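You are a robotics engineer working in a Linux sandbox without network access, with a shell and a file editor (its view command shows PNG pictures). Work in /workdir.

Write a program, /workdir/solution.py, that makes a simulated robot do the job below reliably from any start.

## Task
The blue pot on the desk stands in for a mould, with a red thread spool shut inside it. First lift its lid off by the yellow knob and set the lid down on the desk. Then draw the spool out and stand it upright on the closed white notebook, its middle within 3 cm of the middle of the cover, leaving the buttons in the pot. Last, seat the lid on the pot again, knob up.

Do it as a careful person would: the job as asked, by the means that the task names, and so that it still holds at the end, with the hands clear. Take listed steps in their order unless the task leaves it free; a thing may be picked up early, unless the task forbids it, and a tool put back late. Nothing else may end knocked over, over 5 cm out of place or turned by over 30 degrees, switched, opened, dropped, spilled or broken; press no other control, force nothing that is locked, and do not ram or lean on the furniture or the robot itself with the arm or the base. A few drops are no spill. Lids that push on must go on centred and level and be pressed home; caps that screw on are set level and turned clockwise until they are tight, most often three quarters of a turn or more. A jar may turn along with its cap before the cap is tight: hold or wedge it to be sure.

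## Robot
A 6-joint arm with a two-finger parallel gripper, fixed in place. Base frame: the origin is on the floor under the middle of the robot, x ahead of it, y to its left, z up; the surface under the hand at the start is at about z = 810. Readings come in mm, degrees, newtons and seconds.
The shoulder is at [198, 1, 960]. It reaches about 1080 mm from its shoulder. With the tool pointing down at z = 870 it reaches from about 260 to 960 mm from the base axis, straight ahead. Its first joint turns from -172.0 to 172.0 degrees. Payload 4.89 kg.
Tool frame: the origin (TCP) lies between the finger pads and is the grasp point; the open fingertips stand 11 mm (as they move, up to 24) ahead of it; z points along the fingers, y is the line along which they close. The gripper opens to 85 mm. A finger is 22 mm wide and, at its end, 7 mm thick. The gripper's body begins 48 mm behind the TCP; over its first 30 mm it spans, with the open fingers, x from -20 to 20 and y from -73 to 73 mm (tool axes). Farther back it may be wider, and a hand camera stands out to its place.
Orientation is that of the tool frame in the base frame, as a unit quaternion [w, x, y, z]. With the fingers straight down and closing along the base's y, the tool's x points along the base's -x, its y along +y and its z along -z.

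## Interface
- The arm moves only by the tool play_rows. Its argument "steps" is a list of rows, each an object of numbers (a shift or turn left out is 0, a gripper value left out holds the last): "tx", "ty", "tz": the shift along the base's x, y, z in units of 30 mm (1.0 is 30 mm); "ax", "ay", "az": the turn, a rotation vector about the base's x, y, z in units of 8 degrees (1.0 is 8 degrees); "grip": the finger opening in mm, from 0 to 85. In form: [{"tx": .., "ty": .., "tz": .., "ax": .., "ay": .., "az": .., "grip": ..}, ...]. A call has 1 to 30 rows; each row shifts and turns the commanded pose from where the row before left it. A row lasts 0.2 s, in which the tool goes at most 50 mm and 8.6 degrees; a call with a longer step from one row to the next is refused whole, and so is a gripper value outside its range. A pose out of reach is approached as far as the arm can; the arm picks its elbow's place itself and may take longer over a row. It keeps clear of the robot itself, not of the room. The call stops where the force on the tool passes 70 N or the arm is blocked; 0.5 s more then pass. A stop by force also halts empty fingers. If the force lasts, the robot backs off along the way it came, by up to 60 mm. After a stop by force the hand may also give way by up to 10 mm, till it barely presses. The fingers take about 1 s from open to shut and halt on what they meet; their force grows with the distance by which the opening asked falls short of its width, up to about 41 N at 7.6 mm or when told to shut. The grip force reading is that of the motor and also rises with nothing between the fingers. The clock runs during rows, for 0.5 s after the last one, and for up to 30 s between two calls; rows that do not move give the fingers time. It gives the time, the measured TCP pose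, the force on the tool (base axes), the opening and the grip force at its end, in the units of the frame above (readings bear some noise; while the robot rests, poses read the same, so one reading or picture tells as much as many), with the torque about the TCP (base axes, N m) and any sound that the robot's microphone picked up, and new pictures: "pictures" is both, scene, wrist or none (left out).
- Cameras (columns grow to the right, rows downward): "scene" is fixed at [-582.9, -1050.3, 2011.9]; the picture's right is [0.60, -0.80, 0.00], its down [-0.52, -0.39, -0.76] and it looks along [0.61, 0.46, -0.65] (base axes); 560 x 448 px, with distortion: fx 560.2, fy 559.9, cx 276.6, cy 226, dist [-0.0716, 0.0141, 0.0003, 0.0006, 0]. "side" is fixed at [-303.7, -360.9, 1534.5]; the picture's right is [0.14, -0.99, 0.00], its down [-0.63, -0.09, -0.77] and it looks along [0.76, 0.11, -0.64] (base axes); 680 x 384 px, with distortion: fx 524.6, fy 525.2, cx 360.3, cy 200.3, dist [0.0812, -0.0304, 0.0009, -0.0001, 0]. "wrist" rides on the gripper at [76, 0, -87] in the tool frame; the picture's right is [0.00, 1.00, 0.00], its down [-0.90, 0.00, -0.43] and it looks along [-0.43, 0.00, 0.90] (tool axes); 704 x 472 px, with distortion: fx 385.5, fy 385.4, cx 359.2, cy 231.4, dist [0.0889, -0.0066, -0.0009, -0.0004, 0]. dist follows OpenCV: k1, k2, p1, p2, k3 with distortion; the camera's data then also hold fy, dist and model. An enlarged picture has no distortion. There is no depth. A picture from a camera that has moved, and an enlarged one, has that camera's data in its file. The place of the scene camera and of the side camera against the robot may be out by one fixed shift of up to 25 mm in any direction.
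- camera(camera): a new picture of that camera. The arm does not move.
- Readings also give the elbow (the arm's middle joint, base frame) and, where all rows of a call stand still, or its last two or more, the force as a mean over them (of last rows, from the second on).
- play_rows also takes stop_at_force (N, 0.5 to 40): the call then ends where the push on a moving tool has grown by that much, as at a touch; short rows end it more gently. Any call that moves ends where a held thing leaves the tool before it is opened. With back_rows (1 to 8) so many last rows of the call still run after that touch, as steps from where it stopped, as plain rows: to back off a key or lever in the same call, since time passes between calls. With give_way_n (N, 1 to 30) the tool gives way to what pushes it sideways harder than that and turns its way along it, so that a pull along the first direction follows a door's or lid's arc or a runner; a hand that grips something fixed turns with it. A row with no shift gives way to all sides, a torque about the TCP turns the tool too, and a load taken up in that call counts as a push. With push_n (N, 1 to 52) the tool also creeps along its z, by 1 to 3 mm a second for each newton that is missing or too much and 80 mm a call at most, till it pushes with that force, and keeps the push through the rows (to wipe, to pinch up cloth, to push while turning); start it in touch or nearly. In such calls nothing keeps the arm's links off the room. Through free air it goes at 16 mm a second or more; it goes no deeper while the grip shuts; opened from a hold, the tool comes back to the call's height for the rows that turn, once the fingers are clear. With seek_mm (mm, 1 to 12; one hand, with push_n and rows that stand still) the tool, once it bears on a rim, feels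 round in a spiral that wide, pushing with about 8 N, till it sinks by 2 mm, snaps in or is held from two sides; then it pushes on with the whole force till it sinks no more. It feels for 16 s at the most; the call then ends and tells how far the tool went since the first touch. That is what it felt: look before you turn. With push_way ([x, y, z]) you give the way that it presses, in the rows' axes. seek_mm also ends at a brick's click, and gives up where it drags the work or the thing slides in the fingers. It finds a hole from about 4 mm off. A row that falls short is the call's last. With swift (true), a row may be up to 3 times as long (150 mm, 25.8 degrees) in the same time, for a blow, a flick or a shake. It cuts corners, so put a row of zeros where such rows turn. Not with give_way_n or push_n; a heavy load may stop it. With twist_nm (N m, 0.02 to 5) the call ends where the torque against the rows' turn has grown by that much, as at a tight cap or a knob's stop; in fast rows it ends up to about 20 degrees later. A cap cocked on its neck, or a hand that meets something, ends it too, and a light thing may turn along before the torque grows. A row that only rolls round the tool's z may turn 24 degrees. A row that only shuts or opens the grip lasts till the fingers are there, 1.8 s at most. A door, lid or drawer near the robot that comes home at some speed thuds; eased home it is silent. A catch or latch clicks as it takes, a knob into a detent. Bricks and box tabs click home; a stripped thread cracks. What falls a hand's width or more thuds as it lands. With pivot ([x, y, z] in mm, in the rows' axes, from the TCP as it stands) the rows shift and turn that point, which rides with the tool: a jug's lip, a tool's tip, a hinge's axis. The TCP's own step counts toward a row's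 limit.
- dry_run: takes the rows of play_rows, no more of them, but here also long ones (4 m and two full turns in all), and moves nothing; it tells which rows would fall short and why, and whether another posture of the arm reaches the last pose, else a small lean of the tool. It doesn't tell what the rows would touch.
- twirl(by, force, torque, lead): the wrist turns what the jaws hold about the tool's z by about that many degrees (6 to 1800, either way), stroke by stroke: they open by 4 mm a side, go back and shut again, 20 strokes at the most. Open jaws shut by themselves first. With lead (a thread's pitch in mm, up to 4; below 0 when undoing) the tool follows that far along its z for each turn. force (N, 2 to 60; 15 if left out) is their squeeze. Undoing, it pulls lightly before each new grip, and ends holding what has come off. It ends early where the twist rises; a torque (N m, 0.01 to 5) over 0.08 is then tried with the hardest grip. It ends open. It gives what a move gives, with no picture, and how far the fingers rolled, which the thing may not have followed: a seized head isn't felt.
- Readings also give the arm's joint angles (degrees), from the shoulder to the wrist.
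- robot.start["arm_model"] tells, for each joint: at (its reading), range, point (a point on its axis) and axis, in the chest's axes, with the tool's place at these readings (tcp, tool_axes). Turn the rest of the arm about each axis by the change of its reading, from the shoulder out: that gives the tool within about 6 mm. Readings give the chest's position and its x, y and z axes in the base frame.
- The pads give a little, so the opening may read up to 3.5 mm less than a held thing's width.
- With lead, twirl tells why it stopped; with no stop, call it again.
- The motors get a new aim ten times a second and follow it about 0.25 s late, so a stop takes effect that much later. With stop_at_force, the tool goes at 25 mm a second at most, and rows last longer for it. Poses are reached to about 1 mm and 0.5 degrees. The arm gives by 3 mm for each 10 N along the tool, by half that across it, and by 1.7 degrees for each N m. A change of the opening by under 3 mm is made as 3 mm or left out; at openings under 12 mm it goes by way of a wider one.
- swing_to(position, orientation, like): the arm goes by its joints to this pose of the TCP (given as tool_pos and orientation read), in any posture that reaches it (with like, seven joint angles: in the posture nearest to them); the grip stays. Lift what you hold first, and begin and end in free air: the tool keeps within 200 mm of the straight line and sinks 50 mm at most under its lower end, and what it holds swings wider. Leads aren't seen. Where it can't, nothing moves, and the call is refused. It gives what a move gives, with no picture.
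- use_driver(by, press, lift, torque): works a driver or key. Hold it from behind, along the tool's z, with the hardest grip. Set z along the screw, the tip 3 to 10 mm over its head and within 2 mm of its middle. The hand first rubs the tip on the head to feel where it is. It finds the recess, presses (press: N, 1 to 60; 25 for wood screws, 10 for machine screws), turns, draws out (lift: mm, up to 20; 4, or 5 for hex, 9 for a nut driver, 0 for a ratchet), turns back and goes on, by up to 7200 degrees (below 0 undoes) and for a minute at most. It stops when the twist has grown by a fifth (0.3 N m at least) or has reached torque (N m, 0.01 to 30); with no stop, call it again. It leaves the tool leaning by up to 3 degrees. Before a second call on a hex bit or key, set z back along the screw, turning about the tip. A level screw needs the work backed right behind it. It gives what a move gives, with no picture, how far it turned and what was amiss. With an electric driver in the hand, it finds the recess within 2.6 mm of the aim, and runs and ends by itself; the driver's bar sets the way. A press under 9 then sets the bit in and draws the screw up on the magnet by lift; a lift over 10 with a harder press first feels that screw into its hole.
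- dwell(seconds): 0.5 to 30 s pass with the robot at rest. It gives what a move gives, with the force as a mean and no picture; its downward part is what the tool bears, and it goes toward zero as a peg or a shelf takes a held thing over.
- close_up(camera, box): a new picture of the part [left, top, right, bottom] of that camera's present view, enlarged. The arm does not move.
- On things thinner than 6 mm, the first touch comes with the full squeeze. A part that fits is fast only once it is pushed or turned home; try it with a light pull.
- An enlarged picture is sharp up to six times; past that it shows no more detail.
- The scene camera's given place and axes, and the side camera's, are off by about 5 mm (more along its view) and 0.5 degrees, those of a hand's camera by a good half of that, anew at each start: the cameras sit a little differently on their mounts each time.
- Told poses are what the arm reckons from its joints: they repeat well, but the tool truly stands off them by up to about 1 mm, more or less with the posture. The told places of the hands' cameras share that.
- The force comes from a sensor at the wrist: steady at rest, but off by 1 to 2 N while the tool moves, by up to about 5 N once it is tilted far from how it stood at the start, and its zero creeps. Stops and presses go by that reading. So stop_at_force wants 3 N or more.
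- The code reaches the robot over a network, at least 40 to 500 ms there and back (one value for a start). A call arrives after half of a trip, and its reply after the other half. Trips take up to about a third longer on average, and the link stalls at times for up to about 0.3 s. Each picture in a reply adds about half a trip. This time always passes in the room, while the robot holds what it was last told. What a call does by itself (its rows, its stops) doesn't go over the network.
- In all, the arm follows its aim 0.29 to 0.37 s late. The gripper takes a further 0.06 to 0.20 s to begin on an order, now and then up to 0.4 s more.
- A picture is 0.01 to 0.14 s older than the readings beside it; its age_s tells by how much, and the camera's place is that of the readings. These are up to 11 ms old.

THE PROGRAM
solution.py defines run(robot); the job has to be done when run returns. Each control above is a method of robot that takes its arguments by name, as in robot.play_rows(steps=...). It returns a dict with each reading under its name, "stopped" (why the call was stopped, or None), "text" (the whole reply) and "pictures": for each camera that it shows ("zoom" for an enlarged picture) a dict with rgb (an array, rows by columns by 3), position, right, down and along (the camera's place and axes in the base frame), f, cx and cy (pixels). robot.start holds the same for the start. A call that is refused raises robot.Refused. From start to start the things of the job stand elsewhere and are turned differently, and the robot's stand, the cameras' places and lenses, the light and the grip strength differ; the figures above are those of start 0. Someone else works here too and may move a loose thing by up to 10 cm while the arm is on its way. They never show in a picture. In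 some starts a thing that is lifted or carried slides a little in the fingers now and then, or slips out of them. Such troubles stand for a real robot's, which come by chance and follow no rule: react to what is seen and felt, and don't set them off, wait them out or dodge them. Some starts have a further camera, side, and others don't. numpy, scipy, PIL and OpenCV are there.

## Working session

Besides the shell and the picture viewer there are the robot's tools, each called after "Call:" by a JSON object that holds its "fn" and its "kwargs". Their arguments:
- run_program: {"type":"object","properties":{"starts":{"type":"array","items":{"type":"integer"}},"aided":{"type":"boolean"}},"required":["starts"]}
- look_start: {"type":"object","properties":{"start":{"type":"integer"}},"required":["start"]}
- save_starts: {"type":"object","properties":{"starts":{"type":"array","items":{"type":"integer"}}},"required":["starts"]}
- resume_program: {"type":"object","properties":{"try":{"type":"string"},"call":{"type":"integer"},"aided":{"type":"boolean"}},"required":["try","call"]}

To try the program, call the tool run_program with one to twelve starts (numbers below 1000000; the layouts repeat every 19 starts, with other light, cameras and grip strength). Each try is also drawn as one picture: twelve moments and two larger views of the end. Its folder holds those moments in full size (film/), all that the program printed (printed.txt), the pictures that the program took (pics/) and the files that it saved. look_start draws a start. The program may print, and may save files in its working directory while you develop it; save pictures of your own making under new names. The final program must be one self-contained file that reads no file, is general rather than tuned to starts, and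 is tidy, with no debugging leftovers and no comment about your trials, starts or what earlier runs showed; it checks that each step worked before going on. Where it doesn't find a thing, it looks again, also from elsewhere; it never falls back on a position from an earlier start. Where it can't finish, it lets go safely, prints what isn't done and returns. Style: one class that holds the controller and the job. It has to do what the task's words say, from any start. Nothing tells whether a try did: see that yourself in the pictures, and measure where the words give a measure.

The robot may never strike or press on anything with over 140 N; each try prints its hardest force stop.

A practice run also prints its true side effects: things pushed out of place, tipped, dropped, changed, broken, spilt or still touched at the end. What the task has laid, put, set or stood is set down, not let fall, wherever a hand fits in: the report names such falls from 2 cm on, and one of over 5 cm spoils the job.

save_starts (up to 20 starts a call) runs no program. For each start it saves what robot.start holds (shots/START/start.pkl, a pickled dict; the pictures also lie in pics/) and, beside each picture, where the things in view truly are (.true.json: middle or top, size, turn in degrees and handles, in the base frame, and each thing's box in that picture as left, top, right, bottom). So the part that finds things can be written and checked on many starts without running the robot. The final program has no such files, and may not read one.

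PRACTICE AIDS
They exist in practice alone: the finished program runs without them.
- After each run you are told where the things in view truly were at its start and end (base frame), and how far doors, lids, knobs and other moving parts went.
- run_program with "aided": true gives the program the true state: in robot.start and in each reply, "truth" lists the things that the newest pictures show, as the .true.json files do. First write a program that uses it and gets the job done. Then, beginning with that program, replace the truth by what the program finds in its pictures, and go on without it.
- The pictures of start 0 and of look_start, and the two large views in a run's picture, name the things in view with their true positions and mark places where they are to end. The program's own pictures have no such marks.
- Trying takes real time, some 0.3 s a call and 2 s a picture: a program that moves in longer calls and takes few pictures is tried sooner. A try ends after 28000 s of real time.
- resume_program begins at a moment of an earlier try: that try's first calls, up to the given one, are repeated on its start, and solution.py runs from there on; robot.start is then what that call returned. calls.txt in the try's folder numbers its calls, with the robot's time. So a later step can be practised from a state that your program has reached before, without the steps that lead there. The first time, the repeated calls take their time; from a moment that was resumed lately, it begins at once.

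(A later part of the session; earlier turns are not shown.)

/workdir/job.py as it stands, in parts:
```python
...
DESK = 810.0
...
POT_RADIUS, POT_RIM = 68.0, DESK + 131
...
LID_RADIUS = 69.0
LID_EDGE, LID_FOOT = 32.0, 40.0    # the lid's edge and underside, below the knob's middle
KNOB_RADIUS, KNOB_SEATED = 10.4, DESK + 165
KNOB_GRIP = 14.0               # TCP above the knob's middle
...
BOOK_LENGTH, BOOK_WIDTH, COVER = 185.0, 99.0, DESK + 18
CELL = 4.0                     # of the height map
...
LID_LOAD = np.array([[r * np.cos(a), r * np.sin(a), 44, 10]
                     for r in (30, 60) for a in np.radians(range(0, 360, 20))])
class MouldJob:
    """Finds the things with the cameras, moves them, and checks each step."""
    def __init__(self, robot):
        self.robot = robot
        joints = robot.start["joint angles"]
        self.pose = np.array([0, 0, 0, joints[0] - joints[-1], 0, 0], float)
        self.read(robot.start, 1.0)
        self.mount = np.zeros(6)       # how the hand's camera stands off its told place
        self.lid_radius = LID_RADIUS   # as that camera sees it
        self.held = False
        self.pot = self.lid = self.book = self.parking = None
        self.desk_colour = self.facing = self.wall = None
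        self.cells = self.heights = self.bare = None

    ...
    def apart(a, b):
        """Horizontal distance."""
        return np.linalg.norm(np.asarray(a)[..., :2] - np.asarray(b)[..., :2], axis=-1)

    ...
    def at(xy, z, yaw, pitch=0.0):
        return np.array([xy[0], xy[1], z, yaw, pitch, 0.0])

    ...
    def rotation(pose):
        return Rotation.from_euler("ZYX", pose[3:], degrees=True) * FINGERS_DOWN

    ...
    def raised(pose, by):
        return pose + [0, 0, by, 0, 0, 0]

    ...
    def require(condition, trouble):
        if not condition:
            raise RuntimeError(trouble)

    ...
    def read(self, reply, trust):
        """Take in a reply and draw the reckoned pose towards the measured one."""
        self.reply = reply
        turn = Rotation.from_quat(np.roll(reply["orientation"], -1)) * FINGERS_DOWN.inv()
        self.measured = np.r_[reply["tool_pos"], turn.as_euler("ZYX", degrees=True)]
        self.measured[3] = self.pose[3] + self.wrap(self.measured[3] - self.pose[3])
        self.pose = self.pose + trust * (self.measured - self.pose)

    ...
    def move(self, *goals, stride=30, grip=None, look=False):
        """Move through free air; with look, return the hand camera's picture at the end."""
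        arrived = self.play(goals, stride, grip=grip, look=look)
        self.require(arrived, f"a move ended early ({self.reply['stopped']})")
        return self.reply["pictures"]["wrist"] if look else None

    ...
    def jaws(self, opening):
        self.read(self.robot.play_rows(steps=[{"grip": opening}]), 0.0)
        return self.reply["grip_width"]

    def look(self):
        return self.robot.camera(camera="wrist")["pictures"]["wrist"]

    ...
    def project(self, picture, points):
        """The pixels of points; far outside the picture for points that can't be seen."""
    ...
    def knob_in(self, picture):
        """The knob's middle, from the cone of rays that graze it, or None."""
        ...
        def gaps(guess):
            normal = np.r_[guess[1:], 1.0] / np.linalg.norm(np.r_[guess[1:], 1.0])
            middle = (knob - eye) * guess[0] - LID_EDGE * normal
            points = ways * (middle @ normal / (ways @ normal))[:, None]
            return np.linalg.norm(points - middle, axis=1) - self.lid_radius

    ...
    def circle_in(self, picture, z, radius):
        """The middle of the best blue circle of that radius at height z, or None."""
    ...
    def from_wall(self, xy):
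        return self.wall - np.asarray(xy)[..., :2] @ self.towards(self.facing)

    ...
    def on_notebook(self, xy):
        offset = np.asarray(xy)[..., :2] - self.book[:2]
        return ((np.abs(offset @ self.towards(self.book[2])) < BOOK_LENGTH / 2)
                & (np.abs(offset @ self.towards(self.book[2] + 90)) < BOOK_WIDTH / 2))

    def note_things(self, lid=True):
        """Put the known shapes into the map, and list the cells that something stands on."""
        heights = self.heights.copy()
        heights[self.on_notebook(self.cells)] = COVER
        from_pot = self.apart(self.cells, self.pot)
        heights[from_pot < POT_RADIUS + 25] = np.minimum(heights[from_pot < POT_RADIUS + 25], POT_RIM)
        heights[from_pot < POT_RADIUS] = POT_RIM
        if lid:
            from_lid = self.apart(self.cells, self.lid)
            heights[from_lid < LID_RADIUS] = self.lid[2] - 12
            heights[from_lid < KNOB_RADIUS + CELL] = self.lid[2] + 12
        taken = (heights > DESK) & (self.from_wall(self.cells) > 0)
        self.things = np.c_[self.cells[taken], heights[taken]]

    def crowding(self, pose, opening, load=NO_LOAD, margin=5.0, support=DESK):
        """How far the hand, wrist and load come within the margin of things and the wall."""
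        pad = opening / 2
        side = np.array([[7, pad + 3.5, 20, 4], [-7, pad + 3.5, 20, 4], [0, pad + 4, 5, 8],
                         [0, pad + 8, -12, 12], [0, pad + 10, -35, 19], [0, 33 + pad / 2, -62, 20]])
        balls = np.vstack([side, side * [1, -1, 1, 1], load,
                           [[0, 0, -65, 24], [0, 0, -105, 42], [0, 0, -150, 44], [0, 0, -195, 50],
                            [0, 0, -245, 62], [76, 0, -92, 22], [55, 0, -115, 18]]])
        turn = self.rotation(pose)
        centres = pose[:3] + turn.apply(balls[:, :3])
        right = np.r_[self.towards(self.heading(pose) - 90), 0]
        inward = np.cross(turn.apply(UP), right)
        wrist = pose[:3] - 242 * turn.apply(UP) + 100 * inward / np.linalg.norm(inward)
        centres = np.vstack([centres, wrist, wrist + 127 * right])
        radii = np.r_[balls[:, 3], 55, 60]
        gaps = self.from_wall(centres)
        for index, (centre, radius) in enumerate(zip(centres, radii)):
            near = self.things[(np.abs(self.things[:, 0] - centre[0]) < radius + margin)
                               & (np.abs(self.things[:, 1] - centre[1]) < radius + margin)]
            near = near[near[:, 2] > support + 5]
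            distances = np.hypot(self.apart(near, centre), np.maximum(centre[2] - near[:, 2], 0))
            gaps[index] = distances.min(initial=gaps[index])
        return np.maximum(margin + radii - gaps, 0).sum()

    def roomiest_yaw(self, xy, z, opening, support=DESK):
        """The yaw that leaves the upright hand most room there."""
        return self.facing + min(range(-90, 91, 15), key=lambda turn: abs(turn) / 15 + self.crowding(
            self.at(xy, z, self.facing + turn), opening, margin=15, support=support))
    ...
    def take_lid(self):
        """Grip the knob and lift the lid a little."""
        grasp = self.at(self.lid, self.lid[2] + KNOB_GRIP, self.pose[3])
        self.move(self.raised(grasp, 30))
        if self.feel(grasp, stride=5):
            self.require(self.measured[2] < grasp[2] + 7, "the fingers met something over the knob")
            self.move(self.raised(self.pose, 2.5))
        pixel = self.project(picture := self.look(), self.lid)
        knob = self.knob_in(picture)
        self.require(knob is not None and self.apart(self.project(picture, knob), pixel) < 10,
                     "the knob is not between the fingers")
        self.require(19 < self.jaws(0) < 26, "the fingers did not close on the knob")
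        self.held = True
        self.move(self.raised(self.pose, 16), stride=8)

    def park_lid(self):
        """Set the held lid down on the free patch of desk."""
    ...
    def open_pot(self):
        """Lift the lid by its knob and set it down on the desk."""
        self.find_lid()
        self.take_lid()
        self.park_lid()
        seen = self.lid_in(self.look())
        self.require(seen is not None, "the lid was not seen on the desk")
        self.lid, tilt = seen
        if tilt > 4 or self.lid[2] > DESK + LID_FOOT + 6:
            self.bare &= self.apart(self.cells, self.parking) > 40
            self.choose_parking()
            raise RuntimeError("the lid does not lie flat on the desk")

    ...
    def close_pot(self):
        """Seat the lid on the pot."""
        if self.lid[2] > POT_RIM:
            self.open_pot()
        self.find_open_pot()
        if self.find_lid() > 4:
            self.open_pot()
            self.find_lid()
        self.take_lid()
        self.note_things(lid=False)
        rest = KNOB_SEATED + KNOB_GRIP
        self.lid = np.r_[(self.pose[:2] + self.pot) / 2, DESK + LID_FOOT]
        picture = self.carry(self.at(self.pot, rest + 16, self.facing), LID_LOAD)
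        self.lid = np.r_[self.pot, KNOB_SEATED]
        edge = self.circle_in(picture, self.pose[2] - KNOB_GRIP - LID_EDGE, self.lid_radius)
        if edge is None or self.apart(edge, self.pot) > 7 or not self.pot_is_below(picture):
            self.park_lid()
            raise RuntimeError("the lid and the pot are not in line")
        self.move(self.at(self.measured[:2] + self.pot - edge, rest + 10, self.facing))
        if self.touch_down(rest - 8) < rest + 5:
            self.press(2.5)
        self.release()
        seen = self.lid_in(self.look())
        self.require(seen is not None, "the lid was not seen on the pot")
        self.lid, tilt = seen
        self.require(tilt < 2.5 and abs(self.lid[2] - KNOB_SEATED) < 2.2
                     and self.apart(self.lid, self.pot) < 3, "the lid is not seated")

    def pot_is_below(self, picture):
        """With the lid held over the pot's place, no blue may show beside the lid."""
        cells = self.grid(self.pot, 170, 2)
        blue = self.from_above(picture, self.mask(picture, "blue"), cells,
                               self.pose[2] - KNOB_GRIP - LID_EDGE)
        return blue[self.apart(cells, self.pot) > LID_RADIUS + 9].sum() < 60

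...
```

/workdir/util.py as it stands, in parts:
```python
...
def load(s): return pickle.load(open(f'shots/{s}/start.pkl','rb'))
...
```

```bash
cd /workdir; cut -c1-190 runs/010_start1/log.txt
```

```text
1 t1 g>find_things [108.9, -443.2, 1044.7] [0, 0] Fz 0.4 g 85.3  notebook[360, -315, 819]y-67.0t0 pot[409, -426, 875]y-135.0t0
2 t0 g>find_things>rough_knob None  Fz 0 g None 
3 t4 g>find_things [350.1, -370.5, 1044.8] [-47, 0] Fz 0.1 g 85.3 
4 t6 g>find_things [409.3, -428.2, 1044.6] [-47, 0] Fz 0.4 g 85.3 
5 t9 g>find_things [408.3, -428.5, 1045.2] [-122, 0] Fz 0.7 g 85.3 
6 t14 g>find_things [408.3, -428.3, 1045.1] [28, 0] Fz 0.5 g 85.3 
7 t17 g>find_things [408.3, -428.2, 1045.0] [-47, 0] Fz 0.2 g 85.3 
8 t18 g>find_things [408.5, -428.0, 1014.8] [-47, 0] Fz 0.9 g 85.3 
   .. lid_in [ 408.8 -425.7  974.8] 0.6
9 t22 survey>view>travel [314.7, -332.8, 1044.7] [-45, 0] Fz 0.5 g 85.3 
10 t25 survey>view>travel [476.7, -169.6, 1045.1] [-45, 0] Fz 0.4 g 85.3 
11 t28 survey>view>travel [637.7, -5.8, 1045.1] [-45, 0] Fz 0.7 g 85.3 
   .. notebook_in [ 360.8 -315.7   24. ]
12 t35 find_lid>view>travel [409.0, -425.2, 1045.1] [-45, 0] Fz 0.4 g 85.3 
   .. lid_in [ 408.9 -425.8  974.2] 0.6
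13 t37 open_pot>find_lid>travel [409.3, -425.6, 1023.9] [-45, 0] Fz 1.0 g 45.4 
   .. lid_in [ 408.8 -425.5  974.7] 0.6
14 t0 open_pot>find_lid>look None  Fz 0 g None 
   .. lid_in [ 408.8 -425.5  974.7] 0.6
15 t39 g>open_pot>take_lid [409.1, -425.5, 1019.1] [-45, 0] Fz 0.2 g 45.4 
16 t41 open_pot>take_lid>feel [409.1, -425.1, 988.9] [-45, 0] Fz 0.8 g 45.4 
17 t0 open_pot>take_lid>look None  Fz 0 g None 
18 t43 open_pot>take_lid>jaws [409.1, -425.1, 989.0] [-45, 0] Fz 1.8 g 22.3 
19 t44 g>open_pot>take_lid [409.3, -424.9, 1004.6] [-45, 0] Fz -0.4 g 22.3  pot lid[409, -425, 976]y-135.0t0
20 t49 open_pot>park_lid>carry [580.7, -309.6, 879.5] [-45, 0] Fz 0.2 g 22.3  pot lid[581, -310, 850]y-135.0t0
21 t51 park_lid>touch_down>feel [580.9, -309.8, 863.9] [-45, 0] Fz 0.6 g 22.3 stopped in row 8: the force on the tool  pot lid[581, -310, 835]y-135.0t0
22 t53 park_lid>release>jaws [580.9, -309.8, 863.9] [-45, 0] Fz 0.4 g 38.5 
23 t54 open_pot>park_lid>release [580.8, -310.0, 908.8] [-45, 0] Fz -0.3 g 38.5 
24 t0 g>open_pot>look None  Fz 0 g None 
   .. lid_in [ 581.  -309.9  849.7] 0.6
25 t58 stand_spool>view>travel [361.0, -315.7, 1044.7] [-45, 0] Fz 0.2 g 85.0  thread spool[409, -426, 839]y-135.0t0
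   .. notebook_in [ 360.8 -315.7   24. ]
26 t61 find_open_pot>view>travel [408.6, -425.3, 1044.2] [-45, 0] Fz 0.4 g 85.0 
   .. circle_in [ 408.7 -425.7]
27 t63 stand_spool>draw_spool>travel [408.7, -425.5, 980.0] [-45, 0] Fz 0.5 g 34.6 
   .. circle_in [ 408.8 -425.4]
   .. spool_top_in [ 408.5 -425.4]
28 t65 g>stand_spool>draw_spool [408.7, -425.5, 980.1] [-45, 0] Fz 0.6 g 34.6 
29 t69 stand_spool>draw_spool>feel [408.9, -425.3, 890.3] [-45, 0] Fz 0.6 g 34.6 
30 t70 draw_spool>g>deepest_yaw [408.9, -425.3, 890.4] [-45, 0] Fz 0.6 g 34.6 
31 t73 g>deepest_yaw>feel [408.8, -425.4, 882.2] [-45, 0] Fz 1.2 g 34.6 stopped in row 10: the force on the tool
32 t74 draw_spool>g>deepest_yaw [408.8, -425.3, 888.4] [-45, 0] Fz 0.2 g 34.6 
33 t75 draw_spool>g>deepest_yaw [408.7, -425.0, 888.3] [-36, 0] Fz -0.1 g 34.6 
34 t78 g>deepest_yaw>feel [408.8, -425.2, 880.7] [-36, 0] Fz 0.8 g 34.6 stopped in row 10: the force on the tool
35 t79 draw_spool>g>deepest_yaw [408.7, -425.1, 887.9] [-36, 0] Fz 0.3 g 34.6 
36 t81 draw_spool>g>deepest_yaw [408.9, -426.1, 888.0] [-53, 0] Fz 0.2 g 34.6 
37 t83 g>deepest_yaw>feel [409.3, -425.8, 881.0] [-53, 0] Fz 1.0 g 34.6 stopped in row 10: the force on the tool
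38 t84 draw_spool>g>deepest_yaw [409.0, -425.8, 888.6] [-53, 0] Fz 0.0 g 34.6 
   .. deepest_yaw -32.3 879.0
39 t86 g>stand_spool>draw_spool [408.8, -425.6, 888.5] [-33, 0] Fz 0.3 g 34.6 
40 t88 g>stand_spool>draw_spool [409.1, -425.5, 880.7] [-33, 0] Fz 0.7 g 34.6 
41 t89 stand_spool>draw_spool>press [409.0, -425.6, 879.1] [-33, 0] Fz 4.9 g 34.6 
42 t91 stand_spool>draw_spool>jaws [408.9, -425.5, 877.7] [-33, 0] Fz 0.6 g 28.1 
43 t93 g>stand_spool>draw_spool [408.5, -425.1, 1009.0] [-32, 0] Fz -0.1 g 28.1  thread spool[408, -425, 969]y-135.0t1
44 t97 stand_spool>put_on_notebook>carry [360.3, -314.9, 904.0] [-90, 0] Fz 0.6 g 28.1  thread spool[360, -315, 864]y167.0t1
   .. notebook_in [ 360.8 -315.7   24. ]
45 t99 put_on_notebook>touch_down>feel [360.3, -315.4, 889.8] [-90, 0] Fz 1.2 g 28.1 stopped in row 7: the force on the tool  thread spool[360, -315, 850]y167.0t1
46 t101 put_on_notebook>release>jaws [360.3, -315.4, 889.8] [-90, 0] Fz 0.4 g 43.9 
47 t102 stand_spool>put_on_notebook>release [360.4, -315.4, 934.8] [-90, 0] Fz -0.1 g 43.9 
48 t105 locate_spool>view>travel [311.2, -266.1, 1044.7] [-45, 0] Fz 0.0 g 85.3 
49 t109 locate_spool>view>travel [382.2, -247.5, 1044.8] [-109, 0] Fz 0.4 g 85.3 
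50 t114 locate_spool>view>travel [293.7, -337.2, 1044.7] [20, 0] Fz 0.4 g 85.3 
   .. hole_contrast 0.9
   .. hole_contrast None
   .. locate_spool [ 359.4 -314.9  852.1] [-0.1  0.1  1. ]
   .. notebook_in [ 360.8 -313.7   24. ]
51 t118 find_open_pot>view>travel [408.5, -424.6, 1044.3] [-45, 0] Fz 0.1 g 85.3 
   .. circle_in [ 408.7 -425.3]
52 t121 find_lid>view>travel [580.8, -309.9, 1044.5] [-45, 0] Fz 0.1 g 85.3 
   .. lid_in [ 580.7 -310.1  848.8] 0.7
53 t123 close_pot>find_lid>travel [580.1, -309.7, 899.1] [-45, 0] Fz 0.4 g 45.4  pot lid[624, -255, 835]y-134.0t0
   .. lid_in [ 620.8 -259.5  849.5] 0.8
54 t125 find_lid>view>travel [581.1, -309.6, 1044.8] [-45, 0] Fz 0.0 g 85.3  pot lid[641, -234, 835]y-134.0t0
   .. lid_in [ 640.9 -234.   849. ] 0.5
55 t129 close_pot>find_lid>travel [641.5, -234.2, 898.8] [-45, 0] Fz 0.9 g 45.4 
   .. lid_in [ 641.  -234.4  849.8] 0.7
56 t0 close_pot>find_lid>look None  Fz 0 g None 
   .. lid_in [ 641.  -234.3  849.8] 0.7
57 t130 g>close_pot>take_lid [641.2, -234.0, 893.7] [-45, 0] Fz 0.4 g 45.4 
58 t132 close_pot>take_lid>feel [641.0, -234.2, 864.0] [-45, 0] Fz 0.6 g 45.4 
59 t0 close_pot>take_lid>look None  Fz 0 g None 
60 t134 close_pot>take_lid>jaws [641.0, -234.2, 864.0] [-45, 0] Fz 0.7 g 22.3 
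61 t136 g>close_pot>take_lid [640.6, -234.2, 879.2] [-45, 0] Fz -0.2 g 22.3  pot lid[640, -234, 850]y-134.0t0
62 t141 g>close_pot>carry [408.4, -425.7, 1005.4] [-45, 0] Fz -0.3 g 22.3  pot lid[408, -426, 976]y-134.0t0
   .. circle_in [ 409.1 -426.2]
63 t142 g>close_pot [407.4, -424.6, 998.7] [-45, 0] Fz 0.3 g 22.3  pot lid[407, -425, 970]y-134.0t0
64 t144 close_pot>touch_down>feel [407.5, -425.0, 988.9] [-45, 0] Fz 1.0 g 22.3 stopped in row 6: the force on the tool  pot lid[407, -425, 960]y-134.0t0
65 t145 g>close_pot>press [407.5, -425.3, 988.9] [-45, 0] Fz 5.2 g 22.3 
66 t147 close_pot>release>jaws [407.5, -425.1, 988.9] [-45, 0] Fz 0.7 g 38.5 
67 t149 g>close_pot>release [407.4, -424.5, 1031.3] [-45, 0] Fz 0.1 g 38.5 
68 t0 g>close_pot>look None  Fz 0 g None 
   .. lid_in [ 407.5 -425.1  974.6] 0.6
69 t152 locate_spool>view>travel [311.2, -263.9, 1044.6] [-45, 0] Fz 0.4 g 85.3 
70 t155 locate_spool>view>travel [383.5, -248.2, 1045.0] [-110, 0] Fz 0.2 g 85.3 
71 t160 locate_spool>view>travel [294.9, -338.3, 1045.4] [20, 0] Fz 0.4 g 85.3 
   .. hole_contrast 0.9
   .. hole_contrast None
   .. locate_spool [ 359.8 -315.   851.7] [-0.1  0.1  1. ]
   .. notebook_in [ 360.8 -313.7   24. ]
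72 t163  [295.1, -338.1, 1044.2] [20, 0] Fz 0.5 g 85.3 
```

View /workdir/runs/010_start1/film.png

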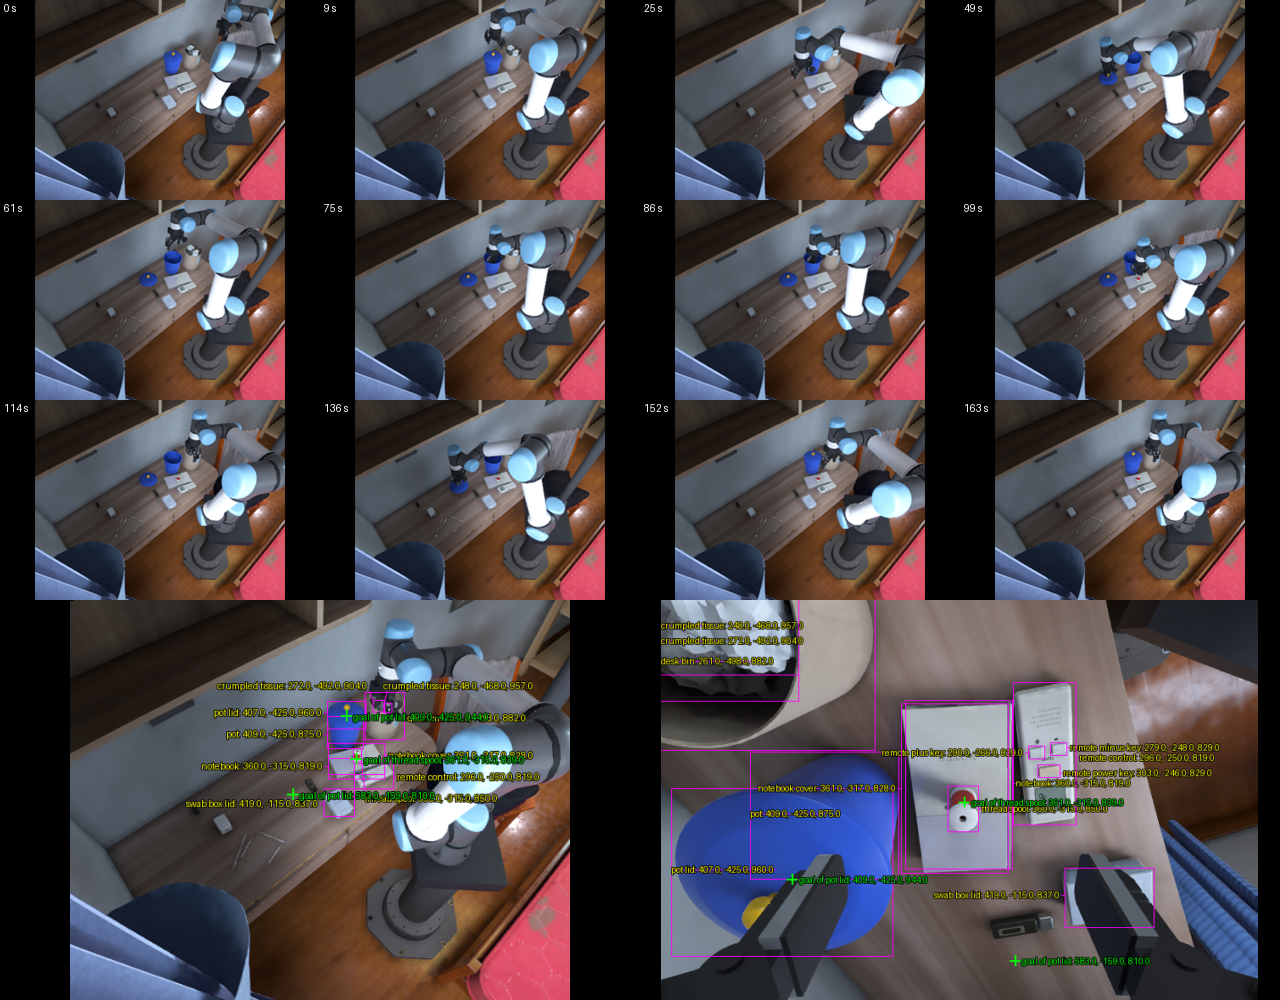

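```bash
cd /workdir; python - <<'E'
s=open('job.py').read()
s=s.replace('''        gaps = self.from_wall(centres)
        for index, (centre, radius) in enumerate(zip(centres, radii)):
            near = self.things[(np.abs(self.things[:, 0] - centre[0]) < radius + margin)
                               & (np.abs(self.things[:, 1] - centre[1]) < radius + margin)]
            near = near[near[:, 2] > support + 5]
            distances = np.hypot(self.apart(near, centre), np.maximum(centre[2] - near[:, 2], 0))
            gaps[index] = distances.min(initial=gaps[index])
        return np.maximum(margin + radii - gaps, 0).sum()
''','''        gaps = self.from_wall(centres)
        for index, (centre, radius) in enumerate(zip(centres, radii + margin)):
            first = np.maximum((centre[:2] - radius - self.cells[0, 0]) // CELL, 0).astype(int)
            last = first + int(2 * radius / CELL) + 2
            window = np.s_[first[1]:last[1], first[0]:last[0]]
            tall = self.things[window] > max(support + 5, centre[2] - radius)
            if tall.any():
                over = np.maximum(centre[2] - self.things[window][tall], 0)
                distance = np.hypot(self.apart(self.cells[window][tall], centre), over).min()
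                gaps[index] = min(gaps[index], distance)
        return np.maximum(margin + radii - gaps, 0).sum()
''')
a=s.index('    def note_things'); b=s.index('    def crowding')
s=s[:a]+'''    def note_things(self, lid=True):
        """Make the map to plan with: the height bounds, with the known shapes put in."""
        self.things = np.where(self.on_notebook(self.cells), COVER, self.heights)
        from_pot = self.apart(self.cells, self.pot)
        self.things[(from_pot < POT_RADIUS + 25) & (self.things > POT_RIM)] = POT_RIM
        self.things[from_pot < POT_RADIUS] = POT_RIM
        if lid:
            from_lid = self.apart(self.cells, self.lid)
            self.things[from_lid < LID_RADIUS] = self.lid[2] - 12
            self.things[from_lid < KNOB_RADIUS + CELL] = self.lid[2] + 12

'''+s[b:]
s=s.replace('self.cells = self.heights = self.bare = None','self.cells = self.heights = self.bare = self.things = None')
s=s.replace('''        pixel = self.project(picture := self.look(), self.lid)
        knob = self.knob_in(picture)
        self.require(knob is not None and self.apart(self.project(picture, knob), pixel) < 10,
                     "the knob is not between the fingers")
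        self.require(19 < self.jaws(0) < 26, "the fingers did not close on the knob")
        self.held = True
        self.move(self.raised(self.pose, 16), stride=8)
''','''        picture = self.look()
        knob, edge = self.knob_in(picture), self.edge_in_hand(picture)
        self.require(knob is not None and edge is not None
                     and self.apart(*self.project(picture, np.array([knob, self.lid]))) < 10,
                     "the knob is not between the fingers")
        self.require(19 < self.jaws(0) < 26, "the fingers did not close on the knob")
        self.held = True
        self.move(self.raised(self.pose, 16), stride=8)
        return edge

    def edge_in_hand(self, picture):
        """Where the middle of the lid's edge shows in the tool frame, at the grip, or None."""
        z = self.measured[2] - KNOB_GRIP - LID_EDGE
        middle = self.circle_in(picture, z, self.lid_radius)
        if middle is None:
            return None
        return self.rotation(self.measured).inv().apply(np.r_[middle, z] - self.measured[:3])
''')
s=s.replace('''        """Grip the knob and lift the lid a little."""''','''        """Grip the knob and lift the lid a little.  Returns how its edge showed in the hand."""''')
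s=s.replace('''        self.take_lid()
        self.note_things(lid=False)
        rest = KNOB_SEATED''','''        edge_at_rest = self.take_lid()
        self.note_things(lid=False)
        rest = KNOB_SEATED''')
s=s.replace('''        edge = self.circle_in(picture, self.pose[2] - KNOB_GRIP - LID_EDGE, self.lid_radius)
        if edge is None or self.apart(edge, self.pot) > 7 or not self.pot_is_below(picture):
            self.park_lid()
            raise RuntimeError("the lid and the pot are not in line")
        self.move(self.at(self.measured[:2] + self.pot - edge, rest + 10, self.facing))
''','''        edge = self.edge_in_hand(picture)
        if edge is None or self.apart(edge, edge_at_rest) > 7 or not self.pot_is_below(picture):
            self.park_lid()
            raise RuntimeError("the lid and the pot are not in line")
        slid = self.rotation(self.measured).apply(edge - edge_at_rest)
        self.move(self.at(self.pot - slid[:2], rest + 10, self.facing))
''')
open('job.py','w').write(s)
E
cat job.py tail.py > solution.py; python - <<'E'
import pickle,time,numpy as np
from job import *
st,pics=pickle.load(open('runs/010_start1/log.pkl','rb'))
j=MouldJob.__new__(MouldJob); vars(j).update(st); j.note_things(False)
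t=time.time()
for i in range(50): c=j.crowding(j.at(j.book,890,-45),45,LID_LOAD)
print((time.time()-t)/50,[ (y,round(j.crowding(j.at(j.book,890,y-45),45,margin=15,support=COVER))) for y in range(-90,91,15)])
im=cv2.applyColorMap(((j.things-DESK)/190*255).astype(np.uint8),cv2.COLORMAP_TURBO); im[j.things==DESK]=255
cv2.imwrite('v.png',cv2.resize(im[::-1],None,fx=2,fy=2,interpolation=cv2.INTER_NEAREST))
E
```

```text
0.0007513570785522461 [(-90, 80), (-75, 43), (-60, 8), (-45, 3), (-30, 27), (-15, 48), (0, 46), (15, 22), (30, 22), (45, 59), (60, 91), (75, 102), (90, 80)]
```

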